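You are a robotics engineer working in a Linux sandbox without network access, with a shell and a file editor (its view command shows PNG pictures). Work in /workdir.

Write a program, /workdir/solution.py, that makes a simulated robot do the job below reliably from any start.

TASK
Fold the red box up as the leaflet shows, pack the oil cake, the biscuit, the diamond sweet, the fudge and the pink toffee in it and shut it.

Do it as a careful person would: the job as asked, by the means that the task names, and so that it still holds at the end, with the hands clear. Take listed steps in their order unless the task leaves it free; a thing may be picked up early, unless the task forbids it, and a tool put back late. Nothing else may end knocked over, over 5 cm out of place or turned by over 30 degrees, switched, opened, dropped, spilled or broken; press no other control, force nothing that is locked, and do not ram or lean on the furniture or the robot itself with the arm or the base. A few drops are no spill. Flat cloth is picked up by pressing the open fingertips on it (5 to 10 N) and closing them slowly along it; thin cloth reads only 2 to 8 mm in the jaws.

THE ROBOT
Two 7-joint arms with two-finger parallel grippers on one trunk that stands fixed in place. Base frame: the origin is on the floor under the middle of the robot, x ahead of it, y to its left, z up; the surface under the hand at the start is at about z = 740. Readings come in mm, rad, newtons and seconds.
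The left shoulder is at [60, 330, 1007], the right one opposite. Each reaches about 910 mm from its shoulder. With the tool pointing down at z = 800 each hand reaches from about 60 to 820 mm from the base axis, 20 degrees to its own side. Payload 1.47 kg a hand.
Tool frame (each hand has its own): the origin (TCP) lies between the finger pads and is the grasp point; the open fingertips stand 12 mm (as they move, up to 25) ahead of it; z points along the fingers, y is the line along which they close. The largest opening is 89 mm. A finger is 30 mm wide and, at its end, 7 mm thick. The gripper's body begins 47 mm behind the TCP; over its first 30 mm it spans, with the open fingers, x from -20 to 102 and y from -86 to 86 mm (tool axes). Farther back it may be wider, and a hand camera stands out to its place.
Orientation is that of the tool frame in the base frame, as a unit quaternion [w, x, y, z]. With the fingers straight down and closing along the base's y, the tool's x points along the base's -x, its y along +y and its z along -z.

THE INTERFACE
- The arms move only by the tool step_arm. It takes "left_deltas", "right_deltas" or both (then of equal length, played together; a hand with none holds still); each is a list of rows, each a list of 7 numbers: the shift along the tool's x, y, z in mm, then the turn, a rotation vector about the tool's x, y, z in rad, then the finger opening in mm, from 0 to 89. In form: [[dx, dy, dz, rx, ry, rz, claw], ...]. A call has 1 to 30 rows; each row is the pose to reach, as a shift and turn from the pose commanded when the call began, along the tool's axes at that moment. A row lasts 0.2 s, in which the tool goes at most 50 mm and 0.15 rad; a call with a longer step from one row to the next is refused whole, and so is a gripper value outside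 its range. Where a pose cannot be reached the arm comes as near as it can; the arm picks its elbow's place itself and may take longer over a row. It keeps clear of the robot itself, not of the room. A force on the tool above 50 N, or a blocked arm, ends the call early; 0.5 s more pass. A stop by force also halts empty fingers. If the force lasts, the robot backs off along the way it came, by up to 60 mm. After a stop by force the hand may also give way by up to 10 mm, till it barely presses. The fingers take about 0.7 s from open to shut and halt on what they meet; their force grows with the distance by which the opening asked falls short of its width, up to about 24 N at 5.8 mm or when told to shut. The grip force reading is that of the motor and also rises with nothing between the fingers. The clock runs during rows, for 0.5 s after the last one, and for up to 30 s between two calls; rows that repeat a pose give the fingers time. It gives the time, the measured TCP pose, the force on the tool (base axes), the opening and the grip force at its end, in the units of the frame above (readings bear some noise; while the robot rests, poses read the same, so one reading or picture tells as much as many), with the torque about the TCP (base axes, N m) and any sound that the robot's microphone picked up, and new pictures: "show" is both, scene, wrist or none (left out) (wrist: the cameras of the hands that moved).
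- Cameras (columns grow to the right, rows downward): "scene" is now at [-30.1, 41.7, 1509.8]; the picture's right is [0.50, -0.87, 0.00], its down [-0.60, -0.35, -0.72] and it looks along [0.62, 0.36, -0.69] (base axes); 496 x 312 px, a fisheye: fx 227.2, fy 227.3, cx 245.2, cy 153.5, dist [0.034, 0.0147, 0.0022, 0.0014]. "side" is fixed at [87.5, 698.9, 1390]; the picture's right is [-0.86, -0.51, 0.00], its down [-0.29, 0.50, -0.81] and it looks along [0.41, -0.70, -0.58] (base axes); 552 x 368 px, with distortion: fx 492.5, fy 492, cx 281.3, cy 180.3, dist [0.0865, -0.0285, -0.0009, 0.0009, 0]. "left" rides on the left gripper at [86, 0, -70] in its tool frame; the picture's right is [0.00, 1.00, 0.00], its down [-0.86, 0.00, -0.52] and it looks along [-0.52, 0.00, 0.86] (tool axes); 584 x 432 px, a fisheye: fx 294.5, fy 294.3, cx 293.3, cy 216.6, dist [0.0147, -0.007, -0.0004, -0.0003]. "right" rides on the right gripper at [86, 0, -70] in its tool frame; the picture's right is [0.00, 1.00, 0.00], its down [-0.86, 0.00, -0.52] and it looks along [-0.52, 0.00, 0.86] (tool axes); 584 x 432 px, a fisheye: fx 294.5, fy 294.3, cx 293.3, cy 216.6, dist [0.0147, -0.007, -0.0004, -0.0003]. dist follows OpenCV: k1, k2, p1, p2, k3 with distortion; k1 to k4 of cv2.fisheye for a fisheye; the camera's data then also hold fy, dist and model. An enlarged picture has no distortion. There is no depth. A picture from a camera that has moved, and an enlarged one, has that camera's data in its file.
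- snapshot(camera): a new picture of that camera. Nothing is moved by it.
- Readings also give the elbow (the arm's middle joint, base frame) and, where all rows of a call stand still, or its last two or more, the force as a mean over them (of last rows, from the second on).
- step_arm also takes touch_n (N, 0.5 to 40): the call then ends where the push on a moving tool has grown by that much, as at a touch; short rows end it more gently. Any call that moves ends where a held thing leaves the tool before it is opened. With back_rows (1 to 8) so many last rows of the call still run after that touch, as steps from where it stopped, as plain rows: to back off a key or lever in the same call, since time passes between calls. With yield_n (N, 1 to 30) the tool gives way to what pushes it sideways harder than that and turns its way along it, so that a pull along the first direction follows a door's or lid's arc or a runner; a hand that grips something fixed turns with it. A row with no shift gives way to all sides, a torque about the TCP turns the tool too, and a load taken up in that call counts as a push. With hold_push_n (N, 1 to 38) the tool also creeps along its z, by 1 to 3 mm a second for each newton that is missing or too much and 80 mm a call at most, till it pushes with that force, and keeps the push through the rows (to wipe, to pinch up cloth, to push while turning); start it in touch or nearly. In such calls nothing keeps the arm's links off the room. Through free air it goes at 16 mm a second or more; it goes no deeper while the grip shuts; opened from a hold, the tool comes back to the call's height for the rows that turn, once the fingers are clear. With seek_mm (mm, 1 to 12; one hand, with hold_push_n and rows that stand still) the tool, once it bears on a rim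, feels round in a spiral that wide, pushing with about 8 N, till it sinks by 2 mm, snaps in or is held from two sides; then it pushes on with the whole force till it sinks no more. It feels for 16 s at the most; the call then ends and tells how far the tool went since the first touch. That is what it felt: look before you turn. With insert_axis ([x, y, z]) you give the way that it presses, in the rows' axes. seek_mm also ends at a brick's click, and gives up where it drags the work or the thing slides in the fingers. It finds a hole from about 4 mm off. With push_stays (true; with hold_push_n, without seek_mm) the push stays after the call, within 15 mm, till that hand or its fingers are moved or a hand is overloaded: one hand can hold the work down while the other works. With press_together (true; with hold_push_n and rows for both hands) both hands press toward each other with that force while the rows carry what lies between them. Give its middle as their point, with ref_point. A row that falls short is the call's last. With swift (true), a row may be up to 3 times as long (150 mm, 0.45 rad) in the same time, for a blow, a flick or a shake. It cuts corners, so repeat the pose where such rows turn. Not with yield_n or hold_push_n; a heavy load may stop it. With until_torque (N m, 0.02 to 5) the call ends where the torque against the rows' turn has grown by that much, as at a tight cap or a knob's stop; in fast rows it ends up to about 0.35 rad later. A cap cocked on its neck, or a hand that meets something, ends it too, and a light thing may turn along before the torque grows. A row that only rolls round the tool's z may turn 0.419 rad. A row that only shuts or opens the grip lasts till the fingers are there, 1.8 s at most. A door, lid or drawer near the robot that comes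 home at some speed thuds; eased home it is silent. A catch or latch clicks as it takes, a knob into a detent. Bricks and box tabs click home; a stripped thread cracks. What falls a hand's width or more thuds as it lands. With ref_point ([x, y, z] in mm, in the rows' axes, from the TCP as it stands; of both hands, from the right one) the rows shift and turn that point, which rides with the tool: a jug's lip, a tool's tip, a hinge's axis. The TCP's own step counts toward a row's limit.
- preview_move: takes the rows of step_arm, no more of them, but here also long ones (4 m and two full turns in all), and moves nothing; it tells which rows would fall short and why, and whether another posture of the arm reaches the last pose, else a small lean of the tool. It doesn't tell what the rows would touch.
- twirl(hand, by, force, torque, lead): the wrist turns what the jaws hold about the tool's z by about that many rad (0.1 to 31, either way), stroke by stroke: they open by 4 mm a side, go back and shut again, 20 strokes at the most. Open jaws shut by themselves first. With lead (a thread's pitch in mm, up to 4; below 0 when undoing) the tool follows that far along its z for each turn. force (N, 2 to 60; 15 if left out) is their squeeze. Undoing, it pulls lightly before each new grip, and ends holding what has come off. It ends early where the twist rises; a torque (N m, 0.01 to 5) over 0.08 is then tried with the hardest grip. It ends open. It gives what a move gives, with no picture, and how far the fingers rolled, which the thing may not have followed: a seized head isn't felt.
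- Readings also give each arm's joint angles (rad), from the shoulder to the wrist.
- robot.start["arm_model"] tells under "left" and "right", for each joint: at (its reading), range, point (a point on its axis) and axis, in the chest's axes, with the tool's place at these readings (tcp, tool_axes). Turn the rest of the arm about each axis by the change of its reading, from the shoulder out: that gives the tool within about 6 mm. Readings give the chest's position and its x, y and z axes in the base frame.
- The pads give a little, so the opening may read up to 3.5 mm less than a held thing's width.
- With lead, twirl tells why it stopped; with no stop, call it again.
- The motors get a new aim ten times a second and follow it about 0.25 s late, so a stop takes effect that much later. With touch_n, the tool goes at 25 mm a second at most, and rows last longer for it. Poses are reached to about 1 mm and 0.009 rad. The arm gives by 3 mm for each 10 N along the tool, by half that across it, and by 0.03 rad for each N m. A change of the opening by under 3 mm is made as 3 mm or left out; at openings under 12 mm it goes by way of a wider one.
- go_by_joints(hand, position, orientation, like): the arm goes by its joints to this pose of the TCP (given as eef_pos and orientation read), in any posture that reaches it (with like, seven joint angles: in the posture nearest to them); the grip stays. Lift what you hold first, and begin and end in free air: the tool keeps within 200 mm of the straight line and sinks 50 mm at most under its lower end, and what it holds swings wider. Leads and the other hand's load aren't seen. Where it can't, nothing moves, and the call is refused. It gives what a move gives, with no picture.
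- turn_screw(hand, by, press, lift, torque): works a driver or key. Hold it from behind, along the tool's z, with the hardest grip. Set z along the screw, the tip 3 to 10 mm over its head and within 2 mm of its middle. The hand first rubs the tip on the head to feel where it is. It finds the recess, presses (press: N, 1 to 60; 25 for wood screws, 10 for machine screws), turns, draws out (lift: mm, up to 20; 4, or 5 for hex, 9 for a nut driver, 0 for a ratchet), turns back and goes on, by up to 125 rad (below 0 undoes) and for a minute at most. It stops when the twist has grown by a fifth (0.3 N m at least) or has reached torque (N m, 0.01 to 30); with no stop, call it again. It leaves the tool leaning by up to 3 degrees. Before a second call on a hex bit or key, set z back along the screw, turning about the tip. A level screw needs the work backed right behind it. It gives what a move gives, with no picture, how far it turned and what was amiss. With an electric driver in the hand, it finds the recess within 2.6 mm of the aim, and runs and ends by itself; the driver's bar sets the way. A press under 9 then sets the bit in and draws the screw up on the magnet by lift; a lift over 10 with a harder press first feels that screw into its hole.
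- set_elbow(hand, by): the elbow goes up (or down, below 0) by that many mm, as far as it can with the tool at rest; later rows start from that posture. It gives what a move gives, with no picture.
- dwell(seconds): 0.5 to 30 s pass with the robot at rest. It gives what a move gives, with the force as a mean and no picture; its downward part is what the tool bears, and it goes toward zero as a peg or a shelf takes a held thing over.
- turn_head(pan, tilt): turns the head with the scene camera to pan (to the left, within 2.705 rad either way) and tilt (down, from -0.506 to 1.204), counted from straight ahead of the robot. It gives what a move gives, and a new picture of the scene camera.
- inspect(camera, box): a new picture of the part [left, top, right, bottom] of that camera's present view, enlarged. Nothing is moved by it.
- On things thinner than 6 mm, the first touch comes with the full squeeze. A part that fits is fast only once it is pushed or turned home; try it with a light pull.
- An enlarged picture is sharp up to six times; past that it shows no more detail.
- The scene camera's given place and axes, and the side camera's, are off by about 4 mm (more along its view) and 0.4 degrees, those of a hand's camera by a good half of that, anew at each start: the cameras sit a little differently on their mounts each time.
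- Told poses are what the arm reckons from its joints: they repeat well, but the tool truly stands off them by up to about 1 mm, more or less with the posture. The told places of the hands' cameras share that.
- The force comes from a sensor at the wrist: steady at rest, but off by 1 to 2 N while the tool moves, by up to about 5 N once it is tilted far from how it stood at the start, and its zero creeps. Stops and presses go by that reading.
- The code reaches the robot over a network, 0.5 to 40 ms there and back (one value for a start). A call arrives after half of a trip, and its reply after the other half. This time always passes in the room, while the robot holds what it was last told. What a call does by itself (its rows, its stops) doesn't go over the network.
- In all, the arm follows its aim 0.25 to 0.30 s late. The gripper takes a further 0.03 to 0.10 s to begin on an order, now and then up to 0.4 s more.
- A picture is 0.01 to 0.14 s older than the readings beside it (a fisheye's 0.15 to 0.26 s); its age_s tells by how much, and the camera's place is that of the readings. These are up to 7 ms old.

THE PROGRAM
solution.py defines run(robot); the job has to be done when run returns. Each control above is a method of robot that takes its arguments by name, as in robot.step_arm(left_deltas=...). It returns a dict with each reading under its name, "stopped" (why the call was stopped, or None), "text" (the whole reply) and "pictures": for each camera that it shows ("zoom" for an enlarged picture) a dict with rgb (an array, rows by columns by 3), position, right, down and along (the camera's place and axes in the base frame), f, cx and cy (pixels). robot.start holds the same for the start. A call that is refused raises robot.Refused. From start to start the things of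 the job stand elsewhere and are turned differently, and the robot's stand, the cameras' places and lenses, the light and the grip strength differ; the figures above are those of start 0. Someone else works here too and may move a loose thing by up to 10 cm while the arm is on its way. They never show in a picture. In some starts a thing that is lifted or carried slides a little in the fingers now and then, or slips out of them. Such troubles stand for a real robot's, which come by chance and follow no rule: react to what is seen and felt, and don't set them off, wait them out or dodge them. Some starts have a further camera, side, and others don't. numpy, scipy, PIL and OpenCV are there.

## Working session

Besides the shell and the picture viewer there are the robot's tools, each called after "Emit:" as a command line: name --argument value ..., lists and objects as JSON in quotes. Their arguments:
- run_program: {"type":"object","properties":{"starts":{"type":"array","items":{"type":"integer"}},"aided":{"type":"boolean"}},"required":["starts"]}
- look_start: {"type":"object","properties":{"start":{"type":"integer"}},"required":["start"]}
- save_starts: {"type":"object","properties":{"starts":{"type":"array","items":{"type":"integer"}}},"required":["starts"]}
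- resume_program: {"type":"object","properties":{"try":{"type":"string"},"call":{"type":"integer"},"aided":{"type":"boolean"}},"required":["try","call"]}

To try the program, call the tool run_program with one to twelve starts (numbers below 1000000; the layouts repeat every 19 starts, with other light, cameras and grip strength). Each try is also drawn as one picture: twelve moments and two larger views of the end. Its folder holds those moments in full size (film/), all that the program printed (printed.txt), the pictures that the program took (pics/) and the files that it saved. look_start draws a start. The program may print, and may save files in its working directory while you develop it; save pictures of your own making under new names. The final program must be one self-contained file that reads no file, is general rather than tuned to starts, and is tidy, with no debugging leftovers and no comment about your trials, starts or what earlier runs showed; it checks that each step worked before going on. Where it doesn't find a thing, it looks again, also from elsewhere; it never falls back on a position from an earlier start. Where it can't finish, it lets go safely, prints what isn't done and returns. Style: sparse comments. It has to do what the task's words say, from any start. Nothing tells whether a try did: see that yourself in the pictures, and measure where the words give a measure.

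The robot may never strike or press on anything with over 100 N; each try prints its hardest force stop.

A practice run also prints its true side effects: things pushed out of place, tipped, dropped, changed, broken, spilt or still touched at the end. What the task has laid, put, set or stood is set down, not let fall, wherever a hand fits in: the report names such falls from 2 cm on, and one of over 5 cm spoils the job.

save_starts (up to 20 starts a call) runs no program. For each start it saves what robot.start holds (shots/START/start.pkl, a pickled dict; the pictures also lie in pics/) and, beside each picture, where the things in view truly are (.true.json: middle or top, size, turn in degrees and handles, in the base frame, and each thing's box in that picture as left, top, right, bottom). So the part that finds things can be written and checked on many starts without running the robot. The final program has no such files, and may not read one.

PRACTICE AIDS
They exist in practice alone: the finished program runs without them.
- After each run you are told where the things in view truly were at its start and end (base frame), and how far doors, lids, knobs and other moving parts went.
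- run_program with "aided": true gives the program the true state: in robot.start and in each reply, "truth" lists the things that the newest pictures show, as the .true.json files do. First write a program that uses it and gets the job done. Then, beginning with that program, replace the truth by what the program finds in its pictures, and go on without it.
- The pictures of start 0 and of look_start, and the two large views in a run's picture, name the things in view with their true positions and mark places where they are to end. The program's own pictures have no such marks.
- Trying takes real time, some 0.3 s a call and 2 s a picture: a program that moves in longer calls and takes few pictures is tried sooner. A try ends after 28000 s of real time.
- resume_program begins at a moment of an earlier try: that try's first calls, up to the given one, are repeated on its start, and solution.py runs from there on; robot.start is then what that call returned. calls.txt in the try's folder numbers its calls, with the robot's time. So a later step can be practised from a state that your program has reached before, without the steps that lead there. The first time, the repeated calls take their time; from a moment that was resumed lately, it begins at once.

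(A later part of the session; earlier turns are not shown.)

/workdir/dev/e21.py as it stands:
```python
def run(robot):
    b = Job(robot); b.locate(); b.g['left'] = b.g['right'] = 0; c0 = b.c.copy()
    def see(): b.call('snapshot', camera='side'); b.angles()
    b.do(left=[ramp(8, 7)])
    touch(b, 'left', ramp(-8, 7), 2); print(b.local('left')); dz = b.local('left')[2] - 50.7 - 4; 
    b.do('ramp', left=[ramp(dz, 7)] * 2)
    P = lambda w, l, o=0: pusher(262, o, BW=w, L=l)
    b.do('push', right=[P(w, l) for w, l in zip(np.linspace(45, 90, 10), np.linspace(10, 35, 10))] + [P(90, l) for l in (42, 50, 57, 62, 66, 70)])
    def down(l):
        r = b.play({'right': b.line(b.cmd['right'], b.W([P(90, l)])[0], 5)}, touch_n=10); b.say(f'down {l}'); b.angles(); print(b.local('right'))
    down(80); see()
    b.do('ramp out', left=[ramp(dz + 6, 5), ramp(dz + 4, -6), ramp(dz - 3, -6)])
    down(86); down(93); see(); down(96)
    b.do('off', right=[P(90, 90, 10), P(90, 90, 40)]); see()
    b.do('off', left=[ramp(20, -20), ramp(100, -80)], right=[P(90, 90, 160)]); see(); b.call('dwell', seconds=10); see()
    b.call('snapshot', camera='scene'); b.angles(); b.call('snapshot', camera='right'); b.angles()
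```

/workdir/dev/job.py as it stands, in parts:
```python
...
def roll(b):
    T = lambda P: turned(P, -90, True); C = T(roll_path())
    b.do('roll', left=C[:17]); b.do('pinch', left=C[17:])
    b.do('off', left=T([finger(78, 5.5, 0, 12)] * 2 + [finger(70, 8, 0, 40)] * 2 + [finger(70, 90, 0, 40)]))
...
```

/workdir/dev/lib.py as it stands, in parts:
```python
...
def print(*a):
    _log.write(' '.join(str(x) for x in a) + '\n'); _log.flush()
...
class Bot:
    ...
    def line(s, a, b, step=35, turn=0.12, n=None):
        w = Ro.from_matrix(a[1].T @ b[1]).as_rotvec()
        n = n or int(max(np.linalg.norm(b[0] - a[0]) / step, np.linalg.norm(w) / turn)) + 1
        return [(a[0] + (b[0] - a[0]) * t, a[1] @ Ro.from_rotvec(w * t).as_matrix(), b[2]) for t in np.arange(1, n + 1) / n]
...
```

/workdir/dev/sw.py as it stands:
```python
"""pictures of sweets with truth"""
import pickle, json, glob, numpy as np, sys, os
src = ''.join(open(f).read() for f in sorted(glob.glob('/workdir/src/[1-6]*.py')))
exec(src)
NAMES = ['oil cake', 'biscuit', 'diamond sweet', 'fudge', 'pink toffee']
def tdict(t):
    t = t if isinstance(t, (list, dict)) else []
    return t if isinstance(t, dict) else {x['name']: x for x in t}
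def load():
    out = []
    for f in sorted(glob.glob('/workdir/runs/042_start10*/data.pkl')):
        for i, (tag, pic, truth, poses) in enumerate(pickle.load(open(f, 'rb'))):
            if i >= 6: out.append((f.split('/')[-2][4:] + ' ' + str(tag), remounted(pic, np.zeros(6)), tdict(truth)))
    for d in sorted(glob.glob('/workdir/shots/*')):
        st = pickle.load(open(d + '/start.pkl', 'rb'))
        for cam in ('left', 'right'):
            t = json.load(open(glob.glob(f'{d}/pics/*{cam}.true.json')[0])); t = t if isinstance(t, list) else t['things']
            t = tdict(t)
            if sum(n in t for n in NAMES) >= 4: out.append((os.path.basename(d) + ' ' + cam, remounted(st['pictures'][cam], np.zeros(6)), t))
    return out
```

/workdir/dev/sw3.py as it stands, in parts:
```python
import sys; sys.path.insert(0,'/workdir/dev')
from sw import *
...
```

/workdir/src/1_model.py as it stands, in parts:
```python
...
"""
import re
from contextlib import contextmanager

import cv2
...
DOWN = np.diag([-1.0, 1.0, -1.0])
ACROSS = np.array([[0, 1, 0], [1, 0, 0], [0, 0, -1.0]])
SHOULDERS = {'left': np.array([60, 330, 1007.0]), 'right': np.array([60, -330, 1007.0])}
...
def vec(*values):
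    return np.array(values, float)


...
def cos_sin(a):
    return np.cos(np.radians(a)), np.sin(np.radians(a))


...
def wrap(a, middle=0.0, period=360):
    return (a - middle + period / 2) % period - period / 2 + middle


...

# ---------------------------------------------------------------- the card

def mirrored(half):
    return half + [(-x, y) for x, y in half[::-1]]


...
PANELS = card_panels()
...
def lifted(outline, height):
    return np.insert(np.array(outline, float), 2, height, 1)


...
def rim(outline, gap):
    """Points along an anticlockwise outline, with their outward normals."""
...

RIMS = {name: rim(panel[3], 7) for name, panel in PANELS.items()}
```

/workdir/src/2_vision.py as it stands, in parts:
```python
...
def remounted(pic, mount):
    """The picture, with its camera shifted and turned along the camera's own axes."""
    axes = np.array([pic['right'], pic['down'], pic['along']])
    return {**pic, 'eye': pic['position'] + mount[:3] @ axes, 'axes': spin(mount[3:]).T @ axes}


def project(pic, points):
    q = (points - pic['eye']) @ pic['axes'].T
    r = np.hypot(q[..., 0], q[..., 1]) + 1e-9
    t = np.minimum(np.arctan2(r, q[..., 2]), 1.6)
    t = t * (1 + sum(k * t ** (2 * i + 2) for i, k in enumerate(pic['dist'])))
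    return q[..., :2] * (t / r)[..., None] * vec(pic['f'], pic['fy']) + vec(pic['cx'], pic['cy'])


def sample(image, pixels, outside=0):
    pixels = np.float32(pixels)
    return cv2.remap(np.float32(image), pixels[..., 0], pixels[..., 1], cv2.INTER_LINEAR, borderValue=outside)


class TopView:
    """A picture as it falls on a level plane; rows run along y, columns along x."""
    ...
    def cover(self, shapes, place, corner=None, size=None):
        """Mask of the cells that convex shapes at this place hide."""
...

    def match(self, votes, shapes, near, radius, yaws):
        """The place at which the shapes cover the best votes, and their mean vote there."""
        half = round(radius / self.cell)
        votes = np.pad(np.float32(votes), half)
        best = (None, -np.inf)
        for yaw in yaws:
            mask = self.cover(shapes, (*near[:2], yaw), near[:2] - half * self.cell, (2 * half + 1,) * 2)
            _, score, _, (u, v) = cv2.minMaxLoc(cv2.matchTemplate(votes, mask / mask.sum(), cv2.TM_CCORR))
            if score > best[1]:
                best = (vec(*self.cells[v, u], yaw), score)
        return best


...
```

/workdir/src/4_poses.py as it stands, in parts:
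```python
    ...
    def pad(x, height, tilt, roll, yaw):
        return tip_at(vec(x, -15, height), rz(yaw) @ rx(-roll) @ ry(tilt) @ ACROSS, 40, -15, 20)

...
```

```bash
cd /workdir && cat > dev/sw4.py <<'EOF'
import sys; sys.path.insert(0,'/workdir/dev')
from sw import *
ims = []
for s in range(19):
    d = f'/workdir/shots/{s}'
    st = pickle.load(open(d + '/start.pkl', 'rb'))
    T = {}
    for f in glob.glob(f'{d}/pics/*.true.json'):
        t = json.load(open(f)); T.update(tdict(t if isinstance(t, list) else t['things']))
    v = TopView(remounted(st['pictures']['scene'], np.zeros(6)), (600, 50), 350, 2)
    im = np.ascontiguousarray(np.uint8(v.rgb))
    for n in NAMES:
        if n in T:
            c = np.int32((np.array(T[n]['centre'][:2]) - v.cells[0, 0]) / 2)
            cv2.circle(im, tuple(c.tolist()), 3, (0, 255, 255), -1)
    im = np.ascontiguousarray(np.rot90(im[::-1]))
    cv2.putText(im, str(s), (5, 20), 0, .7, (255, 255, 0), 2)
    ims.append(im)
ims.append(ims[0] * 0)
cv2.imwrite('v/a.png', np.vstack([np.hstack(ims[i:i + 5]) for i in range(0, 20, 5)])[..., ::-1])
EOF
python3 dev/sw4.py
```

```text
(no output)
```

View /workdir/v/a.png

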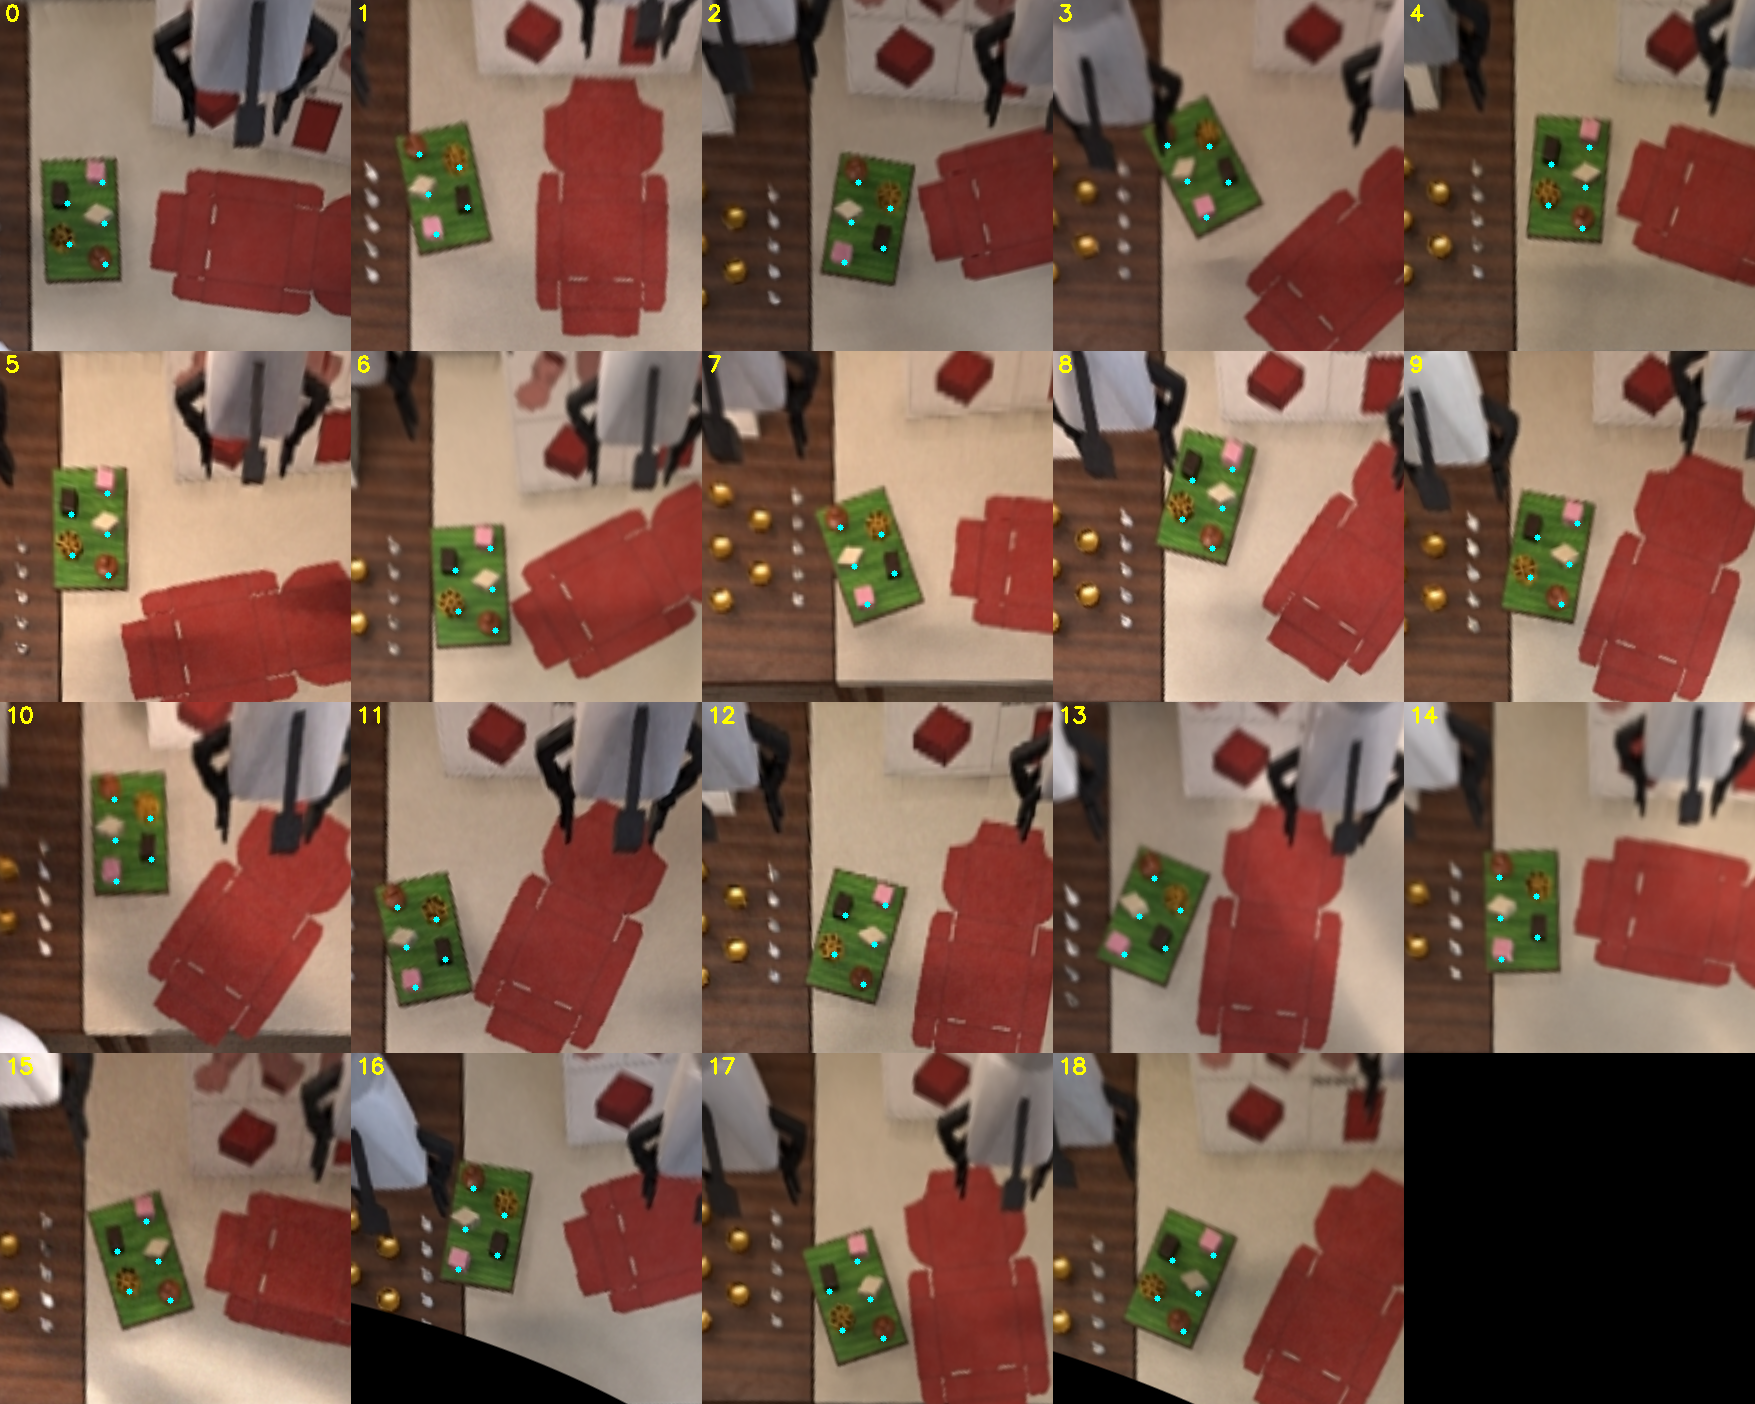

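```bash
cd /workdir && cat > dev/sw5.py <<'EOF'
import sys; sys.path.insert(0,'/workdir/dev')
from sw import *
D = load()
ims = []
for tag in ('start102 put oil cake', 'start102 put fudge'):
    pic = [d[1] for d in D if d[0] == tag][0]
    p = dict(pic); p['eye'] = vec(86, 0, -70); p['axes'] = np.array([[0, 1, 0], [-.857, 0, -.515], [-.515, 0, .857]])
    y, z = np.meshgrid(np.arange(-90, 90, .25), np.arange(30, -70, -.25))
    im = np.uint8(255 * (sample(p['rgb'], project(p, np.stack([0 * y + 12, y, z], -1))) / 255) ** .5)
    im = np.ascontiguousarray(im)
    for k in range(-90, 90, 10): cv2.line(im, ((k + 90) * 4, 0), ((k + 90) * 4, 400), (0, 255, 255) if k else (0, 0, 255), 1); cv2.putText(im, str(k), ((k + 90) * 4, 12), 0, .35, (0, 0, 0))
    for k in range(30, -70, -10): cv2.line(im, (0, (30 - k) * 4), (720, (30 - k) * 4), (0, 255, 255), 1); cv2.putText(im, str(k), (0, (30 - k) * 4), 0, .35, (0, 0, 0))
    ims.append(im)
cv2.imwrite('v/a.png', np.hstack(ims)[..., ::-1])
EOF
python3 dev/sw5.py
```

```text
(no output)
```

View /workdir/v/a.png

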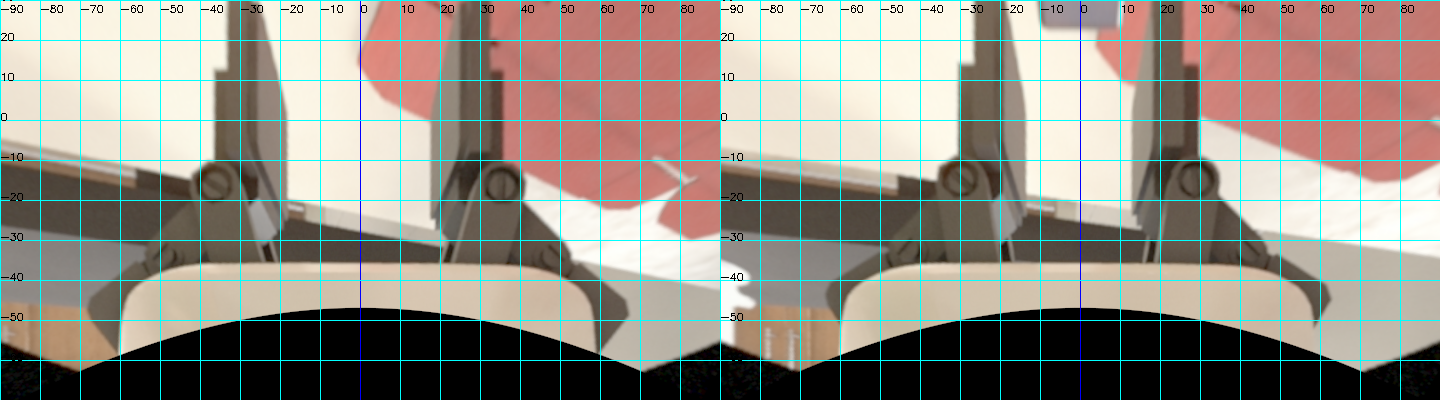

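```bash
cd /workdir && cat > dev/lay.py <<'EOF'
import numpy as np
from scipy.optimize import minimize
def R(a): a = np.radians(a); return np.array([[np.cos(a), -np.sin(a)], [np.sin(a), np.cos(a)]])
circ = lambda r: r * np.array([(np.cos(t), np.sin(t)) for t in np.arange(16) * np.pi / 8]) / np.cos(np.pi / 32)
rect = lambda x, y: np.array([(x, y), (-x, y), (-x, -y), (x, -y)], float)
SH = [circ(23.5), circ(24.5), np.array([(29, 0), (0, 19), (-29, 0), (0, -19)]) @ R(33.2).T, rect(22, 15), rect(17, 17)]
W = [53, 56, 39, 37, 41]
def sep(A, B):
    best = -1e9
    for P, Q in ((A, B), (B, A)):
        e = np.roll(P, -1, 0) - P; n = np.c_[e[:, 1], -e[:, 0]]; n /= np.linalg.norm(n, axis=1, keepdims=True)
        best = max(best, ((Q @ n.T).min(0) - (P * n).sum(1)).max())
    return best
def cl(x):
    x = x[:15].reshape(5, 3); out = []; P = []
    for i, (u, v, a) in enumerate(x):
        S = SH[i] @ R(a).T + (u, v); Fi = rect(15, W[i] / 2 + 10) @ R(a).T + (u, v); K = rect(15, W[i] / 2 + 17) @ R(a).T + (u, v)
        for Q in P: out += [sep(S, Q), sep(Fi, Q)]
        P.append(S)
        out += [79 - np.abs(K[:, 0]).max(), K[:, 1].min() + 73, 76 - K[:, 1].max(), 72 - np.abs(S[:, 0]).max(), S[:, 1].min() + 65, 69 - S[:, 1].max()]
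    return np.array(out)
rng = np.random.default_rng(0); res = []
import time; t0 = time.time()
while time.time() - t0 < 240:
    x = np.r_[np.c_[rng.uniform(-45, 45, (5, 2)), rng.uniform(170, 265, 5)].ravel(), 0]
    r = minimize(lambda x: -x[15], x, jac=lambda x: -np.eye(16)[15], method='SLSQP', bounds=[(-60, 60), (-60, 60), (170, 265)] * 5 + [(-30, 20)], constraints={'type': 'ineq', 'fun': lambda x: cl(x) - x[15]}, options=dict(maxiter=60))
    res.append((cl(r.x).min(), r.x[:15].round().reshape(5, 3).tolist()))
for r in sorted(res)[::-1][:8]: print(round(r[0], 1), r[1])
print(len(res))
EOF
python3 dev/lay.py
```

```text
8.0 [[-41.0, 19.0, 191.0], [-21.0, -33.0, 259.0], [6.0, 27.0, 204.0], [38.0, -29.0, 178.0], [47.0, 29.0, 180.0]]
7.9 [[41.0, -17.0, 191.0], [24.0, 37.0, 254.0], [-6.0, -26.0, 204.0], [-40.0, 32.0, 182.0], [-47.0, -24.0, 180.0]]
7.5 [[41.0, -18.0, 186.0], [-25.0, -31.0, 242.0], [-46.0, 29.0, 198.0], [35.0, 35.0, 265.0], [-6.0, 30.0, 174.0]]
7.1 [[-0.0, -24.0, 254.0], [21.0, 34.0, 249.0], [47.0, -22.0, 198.0], [-41.0, 28.0, 176.0], [-48.0, -28.0, 180.0]]
7.0 [[-0.0, 27.0, 224.0], [-25.0, -30.0, 261.0], [47.0, 30.0, 198.0], [35.0, -35.0, 265.0], [-48.0, 31.0, 180.0]]
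7.0 [[-1.0, 39.0, 260.0], [41.0, 3.0, 170.0], [5.0, -29.0, 237.0], [-43.0, -28.0, 180.0], [-48.0, 31.0, 180.0]]
6.8 [[-42.0, 23.0, 174.0], [-10.0, -34.0, 253.0], [7.0, 30.0, 212.0], [43.0, -21.0, 180.0], [48.0, 31.0, 181.0]]
6.5 [[-26.0, 39.0, 261.0], [-0.0, -22.0, 242.0], [47.0, -19.0, 198.0], [34.0, 35.0, 253.0], [-48.0, -26.0, 180.0]]
195
```

```bash
cd /workdir && grep -hE "grip|gf|force" runs/042_start10[0-5]/log.txt | cut -c1-150 | head -40; cat > dev/sw2.py <<'EOF'
import sys; sys.path.insert(0,'/workdir/dev')
from sw import *
np.set_printoptions(suppress=True, linewidth=200, precision=2)
D = load()
def tones(rgb):
    r, g, b = np.moveaxis(np.log(rgb + 5.0), -1, 0)
    return np.stack([r - g, b - g, g], -1)
def white(pic):
    t = tones(pic['rgb'][:300:4, ::4]).reshape(-1, 3)
    t = t[(np.abs(t[:, :2] - (0.1, -0.15)) < 0.22).all(1) & (t[:, 2] > 4.3)]
    return np.median(t, 0)
S = {}
for tag, pic, T in D:
    if 'right' in tag: continue
    w = white(pic)
    S.setdefault(('white', ''), []).append(np.r_[w, w, w])
    for n in NAMES:
        if n not in T or 'carry' in tag: continue
        t = T[n]; r = min(t['size'][:2]) * (0.4 if n != 'diamond sweet' else 0.3)
        pts = np.array([(x, y, 0) for x in np.linspace(-r, r, 13) for y in np.linspace(-r, r, 13) if x * x + y * y <= r * r]) + (*t['centre'][:2], t['foot_top_z'][1] - (8 if n == 'oil cake' else 0))
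        px = project(pic, pts)
        if px[:, 1].max() > 240 or px.min() < 0: continue
        c = tones(sample(pic['rgb'], px[None])[0])
        m = np.median(c, 0)
        S.setdefault((n, 'board' if t['foot_top_z'][0] > 746 else 'red'), []).append(np.r_[m, m - w, 1.48 * np.median(np.abs(c - m), 0)])
for n, s in sorted(S.items()):
    s = np.array(s); print(n, len(s), 'abs', np.median(s, 0)[:3], s.std(0)[:3], 'rel', np.median(s, 0)[3:6], s.std(0)[3:6], 'within', np.median(s, 0)[6:])
EOF
python3 dev/sw2.py
```

```text
('biscuit', 'board') 29 abs [ 0.34 -0.99  4.35] [0.08 0.19 0.31] rel [ 0.23 -0.86 -0.76] [0.06 0.17 0.26] within [0.1  0.34 0.71]
('biscuit', 'red') 24 abs [ 0.47 -0.86  3.92] [0.16 0.3  0.75] rel [ 0.36 -0.77 -1.31] [0.16 0.3  0.68] within [0.22 0.33 1.08]
('diamond sweet', 'board') 40 abs [ 0.13 -0.2   5.29] [0.06 0.06 0.17] rel [ 0.03 -0.08  0.1 ] [0.04 0.03 0.12] within [0.01 0.01 0.02]
('diamond sweet', 'red') 5 abs [ 0.16 -0.19  5.16] [0.03 0.05 0.22] rel [ 0.04 -0.1   0.04] [0.02 0.02 0.13] within [0.01 0.02 0.03]
('fudge', 'board') 33 abs [ 0.32 -0.19  3.89] [0.11 0.13 0.35] rel [ 0.19 -0.07 -1.33] [0.09 0.11 0.38] within [0.03 0.03 0.06]
('fudge', 'red') 7 abs [0.21 0.02 3.83] [0.14 0.09 0.2 ] rel [ 0.13  0.15 -1.31] [0.12 0.09 0.14] within [0.04 0.04 0.08]
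('oil cake', 'board') 20 abs [ 0.61 -0.52  4.21] [0.05 0.09 0.22] rel [ 0.48 -0.36 -0.92] [0.03 0.08 0.16] within [0.08 0.16 0.2 ]
('oil cake', 'red') 11 abs [ 0.61 -0.45  4.08] [0.16 0.17 0.21] rel [ 0.51 -0.34 -1.07] [0.17 0.19 0.16] within [0.06 0.15 0.22]
('pink toffee', 'board') 30 abs [0.41 0.07 5.01] [0.08 0.05 0.23] rel [ 0.3   0.2  -0.11] [0.07 0.03 0.15] within [0.02 0.01 0.03]
('pink toffee', 'red') 5 abs [0.48 0.09 4.86] [0.08 0.07 0.2 ] rel [ 0.32  0.21 -0.34] [0.03 0.03 0.07] within [0.04 0.02 0.07]
('white', '') 115 abs [ 0.12 -0.13  5.16] [0.05 0.06 0.17] rel [ 0.12 -0.13  5.16] [0.05 0.06 0.17] within [ 0.12 -0.13  5.16]
```

```bash
cd /workdir && python3 - <<'EOF'
import re
def sub(f, a, b, n=1):
    s = open(f).read(); assert a in s, (f, a); open(f, 'w').write(s.replace(a, b, n))
sub('src/1_model.py', "import re\n", "import re\nfrom collections import namedtuple\n")
sub('src/1_model.py', "ACROSS = np.array", "FACING = np.diag([1.0, -1.0, -1.0])\nACROSS = np.array")
sub('src/1_model.py', "# ---------------------------------------------------------------- the card\n", '''def spread(points, places):
    """The points as they lie at each of the places."""
    c, s = (v[:, None] for v in cos_sin(places[:, 2]))
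    x, y = np.transpose(points)[:2]
    return np.stack([places[:, :1] + c * x - s * y, places[:, 1:2] + s * x + c * y], -1)


# ---------------------------------------------------------------- the card
''')
sub('src/1_model.py', "RIMS = {name: rim(panel[3], 7) for name, panel in PANELS.items()}\n", '''RIMS = {name: rim(panel[3], 7) for name, panel in PANELS.items()}


# ---------------------------------------------------------------- the sweets

def oblong(half_x, low, high):
    return np.array(mirrored([(half_x, low), (half_x, high)]), float)


def disc(radius):
    return radius * np.transpose(cos_sin(np.arange(0, 360, 22.5)))


# The jaws close along an outline's y. give is in mm per N, a tone is counted from that of the table.
Sweet = namedtuple('Sweet', 'outline height period grip give slot tone tolerance')
SWEETS = {
    'oil cake': Sweet(disc(23.5), 29, 15, 40, 1.2, (-41, 19, 191), (0.48, -0.36, -0.95), (0.14, 0.22, 0.5)),
    'biscuit': Sweet(disc(24.5), 16, 15, 47.3, 0.27, (-21, -33, 259), (0.25, -0.9, -0.55), (0.17, 0.35, 0.9)),
    'diamond sweet': Sweet(vec((24.3, 15.9), (-10.4, 15.9), (-24.3, -15.9), (10.4, -15.9)), 17, 180, 30.1, 0.27,
                           (6, 27, 204), (0.03, -0.09, 0.1), (0.07, 0.07, 0.3)),
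    'fudge': Sweet(oblong(22, -15, 15), 20, 180, 28.3, 0.27, (38, -29, 178), (0.17, -0.03, -1.35), (0.17, 0.18, 0.5)),
    'pink toffee': Sweet(oblong(17, -17, 17), 18, 90, 32.3, 0.27, (47, 29, 180), (0.3, 0.2, -0.15), (0.12, 0.1, 0.4)),
}
BOARD, BOARD_TOP = oblong(75, -120, 120), 8
''')
sub('src/2_vision.py', '''    def match(self, votes, shapes, near, radius, yaws):
        """The place at which the shapes cover the best votes, and their mean vote there."""
        half = round(radius / self.cell)
        votes = np.pad(np.float32(votes), half)
        best = (None, -np.inf)
        for yaw in yaws:
            mask = self.cover(shapes, (*near[:2], yaw), near[:2] - half * self.cell, (2 * half + 1,) * 2)
            _, score, _, (u, v) = cv2.minMaxLoc(cv2.matchTemplate(votes, mask / mask.sum(), cv2.TM_CCORR))
''', '''    def match(self, votes, shapes, near, radius, yaws, halo=0):
        """The place at which the shapes cover the best votes, and their mean vote there less that of a halo."""
        half = round(radius / self.cell)
        votes = np.pad(np.float32(votes), half)
        best = (None, -np.inf)
        for yaw in yaws:
            mask = self.cover(shapes, (*near[:2], yaw), near[:2] - half * self.cell, (2 * half + 1,) * 2)
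            ring = cv2.dilate(mask, np.ones((3, 3)), iterations=round(halo / self.cell)) - mask
            weights = mask / mask.sum() - ring / max(ring.sum(), 1)
            _, score, _, (u, v) = cv2.minMaxLoc(cv2.matchTemplate(votes, weights, cv2.TM_CCORR))
''')
open('src/2_vision.py', 'a').write('''def tones(rgb):
    r, g, b = np.moveaxis(np.log(rgb + 5.0), -1, 0)
    return np.stack([r - g, b - g, g], -1)


def table_tone(pic):
    seen = tones(pic['rgb'][:300:4, ::4]).reshape(-1, 3)
    pale = (np.abs(seen[:, :2] - (0.1, -0.15)) < 0.22).all(1) & (seen[:, 2] > 4.3)
    return np.median(seen[pale] if pale.any() else seen, 0)


def find_board(pic, near):
    view = TopView(pic, near, 350, 4, BOARD_TOP)
    red, blue, _ = np.moveaxis(tones(view.rgb) - table_tone(pic), -1, 0)
    place, score = view.match((red < -0.2) & (blue < -0.2), [lifted(BOARD, BOARD_TOP)], near, 170, range(0, 180, 6), 16)
    return place if score > 0.4 else None


def find_sweet(pic, sweet, near, base):
    """The sweet's place on ground of this height: first by its usual tone, then by the one that it shows."""
    shape = np.vstack([lifted(sweet.outline, z) for z in (base, base + min(sweet.height, 20))])
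    tone, place = table_tone(pic) + sweet.tone, near
    for half, cell, step in ((160, 2, 12), (50, 0.8, 3)):
        view = TopView(pic, place, half, cell, base + 10)
        seen = tones(view.rgb)
        votes = 1 / (1 + (((seen - tone) / sweet.tolerance) ** 2).sum(2) ** 2 / 9)
        place, score = view.match(votes, [shape], place, 50, range(0, sweet.period, step) if sweet.period > 45 else [0], 6)
        inside = view.cover([shape], place) * votes
        tone = np.average(seen, (0, 1), inside + 1e-9)
    return place, score


''')
EOF
cat > dev/sw6.py <<'EOF'
import sys, time; sys.path.insert(0,'/workdir/dev')
from sw import *
np.set_printoptions(suppress=True, linewidth=200, precision=2)
D = load(); rng = np.random.default_rng(0)
OFF = {'oil cake': 0, 'biscuit': 0, 'diamond sweet': 56.8 - 90, 'fudge': 0, 'pink toffee': 0}
S = {}; t0 = time.time(); n_ = 0
for tag, pic, T in D:
    if 'carry' in tag or 'right' in tag: continue
    if 'board' in tag or 'left' in tag:
        b = T['leaf-lined board']; p = find_board(pic, vec(550, 150))
        print(tag, 'board', None if p is None else (p[:2] - b['centre'][:2], wrap(p[2] - b['yaw'], 0, 180)))
    for n in NAMES:
        if n not in T:
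            continue
        t = T[n]; c = vec(*t['centre']); px = project(pic, c)
        if px[1] > 225 or px[1] < 30 or t['tilt'] > 5: continue
        base = t['foot_top_z'][0] - 740
        p, score = find_sweet(pic, SWEETS[n], c[:2] + rng.uniform(-70, 70, 2), base); n_ += 1
        e = np.r_[p[:2] - c[:2], wrap(p[2] - t['yaw'] - OFF[n], 0, SWEETS[n].period) * (SWEETS[n].period > 45)]
        S.setdefault((n, base > 6), []).append(np.r_[np.linalg.norm(e[:2]), abs(e[2]), score])
        if np.linalg.norm(e[:2]) > 4.5 or abs(e[2]) > 8 or score < .4: print('  ', tag, n, e, round(score, 2))
print((time.time() - t0) / n_)
for k, s in sorted(S.items()): print(k, len(s), np.median(s, 0), np.percentile(s, 90, 0), np.min(s, 0)[2])
EOF
python3 dev/sw6.py
```

```text
start100 board board (array([ 1., -2.]), np.float64(6.0))
   start100 board fudge [ 0.53 -1.47  9.  ] 0.62
   start100 over oil cake biscuit [ 1.82 -2.82  0.  ] 0.4
   start100 over biscuit biscuit [ 4.55 -1.01  0.  ] 0.56
   start100 over biscuit fudge [-182.44  -88.42  -54.  ] 0.56
   start100 over fudge fudge [ 6.38 -2.35 -3.  ] 0.67
   start100 put fudge fudge [-5.23 -0.31 -3.  ] 0.66
   start100 over pink toffee pink toffee [ 5.21 -2.14 -5.  ] 0.7
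start101 board board (array([-5., -6.]), np.float64(3.0))
   start101 board fudge [ 1.91 -1.    9.  ] 0.66
   start101 put oil cake biscuit [-171.29   47.25   -0.  ] 0.49
   start101 put oil cake diamond sweet [-140.58  -83.12  -31.8 ] 0.49
   start101 put oil cake fudge [-168.47  -32.5   -90.  ] 0.37
   start101 put oil cake pink toffee [-192.88  -79.23   19.  ] 0.4
   start101 over biscuit diamond sweet [3.25 4.84 1.2 ] 0.68
   start101 put biscuit fudge [ -42.35 -136.79  -21.  ] 0.23
   start101 put biscuit pink toffee [  2.88 -39.96   7.  ] 0.15
   start101 put diamond sweet oil cake [-3.15 -3.97 -0.  ] 0.65
   start101 over fudge biscuit [-48.96  32.31  -0.  ] 0.4
   start101 over fudge fudge [-201.54 -124.29    0.  ] 0.51
   start101 put fudge diamond sweet [-115.01  163.13  -67.8 ] 0.56
   start101 put fudge fudge [-161.6   119.33  -87.  ] 0.57
   start101 put fudge pink toffee [ 1.86 -0.71  1.  ] 0.11
   start101 over pink toffee pink toffee [ 4.46  1.85 -2.  ] 0.76
start102 board board (array([ 3., -3.]), np.float64(-1.0))
   start102 board fudge [ 186.29 -114.16   77.  ] 0.52
   start102 put oil cake oil cake [11.38  3.74 -0.  ] 0.51
   start102 put oil cake diamond sweet [  43.   -178.16   27.2 ] 0.5
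   start102 put oil cake pink toffee [ 3.04 -1.77 12.  ] 0.69
   start102 put biscuit diamond sweet [  56.86 -132.03  -62.8 ] 0.5
   start102 put biscuit fudge [-103.44  109.27  -25.  ] 0.56
   start102 put diamond sweet biscuit [-1.64 -1.63 -0.  ] 0.25
   start102 put diamond sweet diamond sweet [104.91  70.99   6.2 ] 0.5
   start102 over fudge biscuit [ 3.63  7.98 -0.  ] 0.35
   start102 over fudge diamond sweet [ 1.75  4.57 -5.8 ] 0.6
   start102 over fudge fudge [-70.21 -75.29   5.  ] 0.52
   start102 put fudge oil cake [11.41  2.17 -0.  ] 0.27
   start102 put fudge biscuit [16.34 27.97 -0.  ] 0.25
   start102 put fudge fudge [-64.13  27.52 -22.  ] 0.58
   start102 put fudge pink toffee [ 2.91 -1.43  9.  ] 0.69
   start102 over pink toffee oil cake [ 4.04  6.7  -0.  ] 0.38
   start102 over pink toffee biscuit [ 1.8   6.44 -0.  ] 0.4
   start102 over pink toffee fudge [  2.58   5.1  -10.  ] 0.63
start103 board board (array([ 3., -2.]), np.float64(-4.0))
   start103 board biscuit [ 4.81 -2.67 -0.  ] 0.61
   start103 board diamond sweet [ 4.7  -3.02  0.2 ] 0.82
   start103 board fudge [10.   -2.85 11.  ] 0.66
   start103 put oil cake biscuit [ -22.6  -145.83   -0.  ] 0.43
   start103 put oil cake diamond sweet [ -72.02 -103.16   63.2 ] 0.55
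   start103 put biscuit biscuit [-5.04  0.98  0.  ] 0.5
   start103 put biscuit diamond sweet [-4.84 -0.95 27.2 ] 0.56
   start103 put biscuit fudge [ -28.25 -137.88    5.  ] 0.34
start104 board board (array([ 4., -6.]), np.float64(-1.0))
   start104 board fudge [ 6.04 -2.03  8.  ] 0.65
   start104 put oil cake biscuit [-223.02  148.23   -0.  ] 0.4
   start104 put oil cake diamond sweet [  4.01 -79.66 -86.8 ] 0.59
   start104 put oil cake fudge [ -69.16 -101.98   80.  ] 0.36
   start104 over biscuit diamond sweet [112.53 169.38 -53.8 ] 0.52
   start104 over biscuit fudge [  6.29 176.    17.  ] 0.5
   start104 put biscuit diamond sweet [-1.66  2.9  -8.8 ] 0.65
   start104 put biscuit fudge [-139.75   63.58   11.  ] 0.47
   start104 put fudge pink toffee [-2.88 -4.36 -6.  ] 0.47
   start104 put pink toffee oil cake [ 5.37  0.44 -0.  ] 0.51
   start104 put pink toffee diamond sweet [ -1.75   4.13 -17.8 ] 0.59
start105 board board (array([ 0., -3.]), np.float64(4.0))
   start105 put biscuit biscuit [-3.61  2.72 -0.  ] 0.48
   start105 put biscuit pink toffee [-121.34    3.2     5.  ] 0.55
   start105 over diamond sweet diamond sweet [138.12  -7.92  35.2 ] 0.45
   start105 put diamond sweet diamond sweet [154.06  63.63  65.2 ] 0.49
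   start105 over fudge fudge [-4.3   2.25  1.  ] 0.68
   start105 put fudge biscuit [-3.22  4.28 -0.  ] 0.48
   start105 put fudge fudge [-197.66  140.83  -86.  ] 0.51
   start105 put fudge pink toffee [-75.77 -80.91   2.  ] 0.54
   start105 over pink toffee pink toffee [-1.23  4.63  5.  ] 0.75
   start105 put pink toffee diamond sweet [128.69  88.41  24.2 ] 0.63
   start105 put pink toffee fudge [-106.58   59.03    7.  ] 0.58Traceback (most recent call last):
  File "/workdir/dev/sw6.py", line 10, in <module>
    b = T['leaf-lined board']; p = find_board(pic, vec(550, 150))
        ~^^^^^^^^^^^^^^^^^^^^
KeyError: 'leaf-lined board'
```

```bash
cd /workdir && cat > dev/sub.py <<'EOF'
def sub(f, a, b, n=1):
    f = f if '/' in f else __import__('glob').glob(f'/workdir/src/{f}*.py')[0]
    s = open(f).read(); assert a in s, (f, a); open(f, 'w').write(s.replace(a, b, n))
def cut(f, a, b, new):
    """replace from the start of a up to (not incl.) the start of b"""
    f = f if '/' in f else __import__('glob').glob(f'/workdir/src/{f}*.py')[0]
    s = open(f).read(); i = s.index(a); j = s.index(b, i + 1) if b else len(s); open(f, 'w').write(s[:i] + new + s[j:])
EOF
python3 - <<'EOF'
import sys; sys.path.insert(0, 'dev'); from sub import *
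sub('2', "        votes = np.pad(np.float32(votes), half)\n", "        votes = np.pad(np.float32(votes), half, 'edge' if halo else 'constant')\n")
sub('2', "weights = mask / mask.sum() - ring / max(ring.sum(), 1)", "weights = mask / mask.sum() - 1.6 * ring / max(ring.sum(), 1)")
cut('2', "def find_sweet", None, '''def likeness(seen, tone, tolerance):
    return 1 / (1 + (((seen - tone) / tolerance) ** 2).sum(2) ** 2 / 9)


def find_sweet(pic, sweet, near, base):
    """The sweet's place on ground of this height: first by its usual tone, then by the one that it shows."""
    shape = np.vstack([lifted(sweet.outline, z) for z in (base, base + min(sweet.height, 20))])
    tone, place = sweet.tone, near
    for half, cell, step in ((150, 2, 12), (50, 0.8, 3)):
        view = TopView(pic, place, half, cell, base + 10)
        seen = tones(cv2.GaussianBlur(view.rgb, (0, 0), 0.7)) - table_tone(pic)
        votes = likeness(seen, tone, sweet.tolerance) * (1 - likeness(seen, (0, 0, -0.2), (0.03, 0.03, 0.4)))
        place, score = view.match(votes, [shape], place, 50, range(0, sweet.period, step) if sweet.period > 45 else [0], 10)
        tone = np.average(seen, (0, 1), view.cover([shape], place) * votes + 1e-9)
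    return place, score


''')
sub('dev/sw6.py', "if 'board' in tag or 'left' in tag:", "if ('board' in tag or 'left' in tag) and 'leaf-lined board' in T:")
sub('dev/sw6.py', "if px[1] > 225 or px[1] < 30 or t['tilt'] > 5: continue", "if px[1] > 215 or px[1] < 30 or t['tilt'] > 5 or np.linalg.norm(c[:2] - pic['eye'][:2]) > .8 * (pic['eye'][2] - c[2]): continue")
sub('dev/sw6.py', "np.linalg.norm(e[:2]) > 4.5 or abs(e[2]) > 8 or score < .4", "np.linalg.norm(e[:2]) > 7 or abs(e[2]) > 8 or score < .35")
sub('dev/sw6.py', "        print(tag, 'board'", "        if p is None or np.linalg.norm(p[:2] - b['centre'][:2]) > 10: print(tag, 'board'")
EOF
python3 dev/sw6.py
```

```text
   start101 over fudge fudge [-79.61 -55.27  30.  ] 0.42
   start101 put fudge diamond sweet [-3.12  6.84 67.2 ] 0.54
   start101 put fudge fudge [-58.7   47.21 -15.  ] 0.4
   start102 put oil cake oil cake [10.99  3.13 -0.  ] 0.47
   start102 over diamond sweet pink toffee [ 2.01 -2.03  9.  ] 0.76
   start102 put diamond sweet oil cake [ 5.89 -7.36 -0.  ] 0.53
   start102 put diamond sweet biscuit [-1.09 -0.61 -0.  ] 0.29
   start102 over fudge fudge [-65.82 -77.46  26.  ] 0.36
   start102 put fudge oil cake [11.4   2.24 -0.  ] 0.26
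   start102 put fudge biscuit [15.25 14.71 -0.  ] 0.18
   start104 over biscuit diamond sweet [ 96.1 128.6 -44.8] 0.34
   start104 over biscuit fudge [-35.83 156.21  14.  ] 0.18
   start105 put oil cake oil cake [-0.39  2.73 -0.  ] 0.34
   0 left fudge [  0.29  -5.2  -17.  ] 0.56
   18 left oil cake [3.63 6.01 0.  ] 0.67
   18 left diamond sweet [0.9  4.25 2.2 ] 0.27
0.026802664453333073
('biscuit', False) 21 [3.05 0.   0.53] [5.08 0.   0.66] 0.1794290989637375
('biscuit', True) 24 [2.73 0.   0.58] [4.62 0.   0.61] 0.3559805750846863
('diamond sweet', False) 5 [3.04 1.8  0.64] [ 6.21 41.04  0.74] 0.5389087200164795
('diamond sweet', True) 34 [2.42 2.   0.66] [4.87 4.9  0.75] 0.26984071731567383
('fudge', False) 3 [2.84 2.   0.64] [3.05 3.6  0.65] 0.5133017897605896
('fudge', True) 28 [3.31 3.   0.66] [81.8  15.6   0.76] 0.18244196474552155
('oil cake', False) 12 [3.76 0.   0.47] [11.23  0.    0.55] 0.25775203108787537
('oil cake', True) 20 [2.56 0.   0.59] [4.95 0.   0.73] 0.536338210105896
('pink toffee', False) 4 [2.5  1.   0.74] [3.92 1.7  0.76] 0.7318590879440308
('pink toffee', True) 25 [2.86 3.   0.8 ] [4.58 6.6  0.86] 0.6796280145645142
```

```bash
cd /workdir && cat > dev/sw7.py <<'EOF'
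import sys, time; sys.path.insert(0,'/workdir/dev')
from sw import *
D = {d[0]: d for d in load()}
ims = []
for tag, n in (('start101 over fudge', 'fudge'), ('start102 over fudge', 'fudge'), ('start104 over biscuit', 'fudge'), ('0 left', 'fudge'), ('start100 board', 'fudge'), ('start104 over biscuit', 'diamond sweet'), ('start102 put fudge', 'biscuit'), ('start105 put oil cake', 'oil cake')):
    _, pic, T = D[tag]; sweet = SWEETS[n]
    view = TopView(pic, T[n]['centre'], 100, 1, 18)
    seen = tones(cv2.GaussianBlur(view.rgb, (0, 0), 0.7)) - table_tone(pic)
    votes = likeness(seen, sweet.tone, sweet.tolerance) * (1 - likeness(seen, (0, 0, -0.2), (0.03, 0.03, 0.4)))
    print(tag, n, seen[95:105, 95:105].mean((0, 1)).round(2))
    ims.append(np.vstack([np.uint8(view.rgb), np.uint8(255 * votes)[..., None].repeat(3, 2)]))
cv2.imwrite('v/a.png', np.hstack(ims)[..., ::-1])
EOF
python3 dev/sw7.py
```

```text
start101 over fudge fudge [-0.03  0.25 -1.03]
start102 over fudge fudge [ 0.02  0.25 -0.89]
start104 over biscuit fudge [-0.07  0.04 -0.03]
0 left fudge [ 0.23 -0.12 -1.37]
start100 board fudge [ 0.2  -0.06 -1.05]
start104 over biscuit diamond sweet [-0.13 -0.01  0.6 ]
start102 put fudge biscuit [ 0.   -0.11  0.11]
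start105 put oil cake oil cake [ 0.6  -0.55 -1.29]
```

View /workdir/v/a.png

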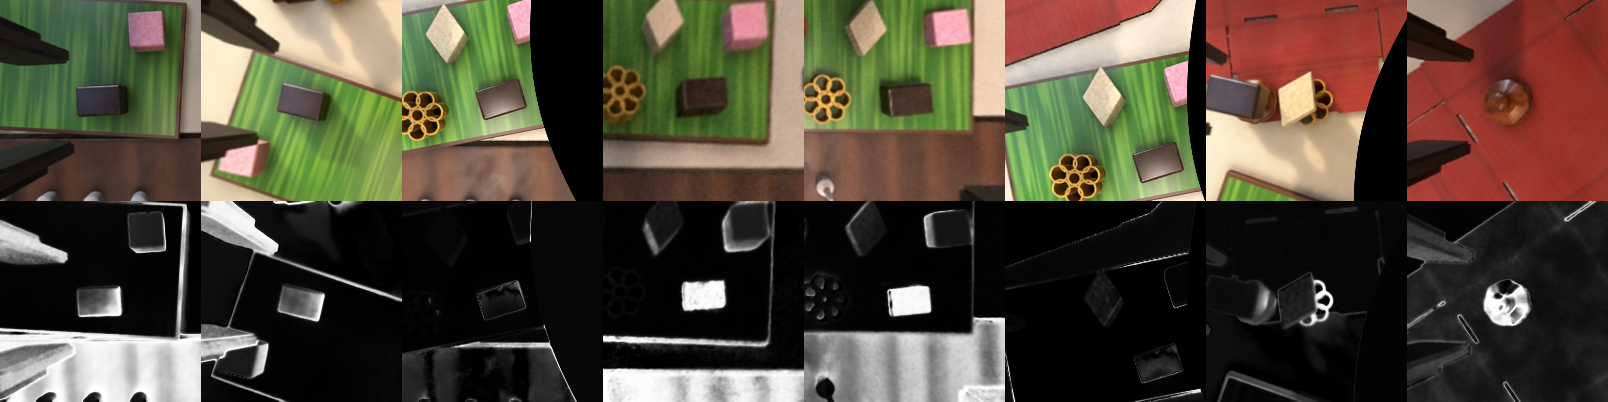

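```bash
cd /workdir && sed -n 50,110p dev/e21.py; tail -12 runs/045_start0/log.txt | cut -c1-220; sed -n 170,190p runs/045_start0/calls.txt | cut -c1-150
```

```text
[185] 410.3 run  |r F=[ 0.4 -0.6  0.2] w=88.5
[186]  picture<run snapshot
[187] 413.3 run  |r F=[-0.2 -0.8  0.1] w=88.5
[188]  picture<run snapshot
[189]  picture<run snapshot
[190] 414.9 run  |l F=[ 0.3 -0.1 -0.3] w=88.8
[191]  picture<run snapshot
[192] 418.2 run  |l F=[ 0.4 -0.2 -0.2] w=88.8
[193]  picture<run snapshot
[194] 419.8 run  |l F=[0.4 0.2 0.2] w=88.8
[195]  picture<run snapshot
real 775
170 382.8 s step_arm
171 385.2 s step_arm
172 387.1 s step_arm
173 388.2 s step_arm
174 390.0 s step_arm
175 395.5 s step_arm
176 397.5 s step_arm
177 399.2 s step_arm
178 400.4 s step_arm
179 403.9 s step_arm
180 403.9 s snapshot
181 405.6 s step_arm
182 405.6 s snapshot
183 407.6 s step_arm
184 407.6 s snapshot
185 410.3 s step_arm
186 410.4 s snapshot
187 413.3 s step_arm
188 413.3 s snapshot
189 413.3 s snapshot
190 414.9 s step_arm
```

```bash
cd /workdir && cat dev/e21.py | cut -c1-260; sed -n '/^\[17[0-9]\]/p' runs/045_start0/log.txt | cut -c1-200
```

```text
def run(robot):
    b = Job(robot); b.locate(); b.g['left'] = b.g['right'] = 0; c0 = b.c.copy()
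    def see(): b.call('snapshot', camera='side'); b.angles()
    b.do(left=[ramp(8, 7)])
    touch(b, 'left', ramp(-8, 7), 2); print(b.local('left')); dz = b.local('left')[2] - 50.7 - 4; 
    b.do('ramp', left=[ramp(dz, 7)] * 2)
    P = lambda w, l, o=0: pusher(262, o, BW=w, L=l)
    b.do('push', right=[P(w, l) for w, l in zip(np.linspace(45, 90, 10), np.linspace(10, 35, 10))] + [P(90, l) for l in (42, 50, 57, 62, 66, 70)])
    def down(l):
        r = b.play({'right': b.line(b.cmd['right'], b.W([P(90, l)])[0], 5)}, touch_n=10); b.say(f'down {l}'); b.angles(); print(b.local('right'))
    down(80); see()
    b.do('ramp out', left=[ramp(dz + 6, 5), ramp(dz + 4, -6), ramp(dz - 3, -6)])
    down(86); down(93); see(); down(96)
    b.do('off', right=[P(90, 90, 10), P(90, 90, 40)]); see()
    b.do('off', left=[ramp(20, -20), ramp(100, -80)], right=[P(90, 90, 160)]); see(); b.call('dwell', seconds=10); see()
    b.call('snapshot', camera='scene'); b.angles(); b.call('snapshot', camera='right'); b.angles()
[170] 382.8 fold_tuck<g  |r F=[ 0.  -0.8 -0.3] w=50.1 LF=86
[171] 385.2 raise_lid<g  |r F=[0.8 0.8 1.4] w=0.0
[172] 387.1 tip_tray<raise_lid  |l F=[ 0.6  0.  -0.6] w=9.3 |r F=[0.4 1.  1.3] w=0.0 <red box [437.0, -107.0, 776.0] 179.0 24>
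[173] 388.2 raise_lid<g  |r F=[0.5 0.9 0.9] w=0.0
[174] 390.0 tip_tray<raise_lid  |l F=[ 0.1 -0.5  0.5] w=9.6 |r F=[1.  1.  0.9] w=0.0 <red box [438.0, -114.0, 742.0] 180.0 0> L=4
[175] 395.5 raise_lid<g  |r F=[0.6 1.  0.9] w=0.0 L=14
[176] 397.5 raise_lid<g  |r F=[1.3 0.4 1.1] w=0.0 L=0
[177] 399.2 release_wall<fold_lid  |l F=[ 0.4 -0.3  0.4] w=30.3
[178] 400.4 run  |l F=[ 0.  -0.6 -0.2] w=88.8 BW=40 LBE=85
[179] 403.9 run  |r F=[-0.  -0.7 -0.1] w=88.5
```

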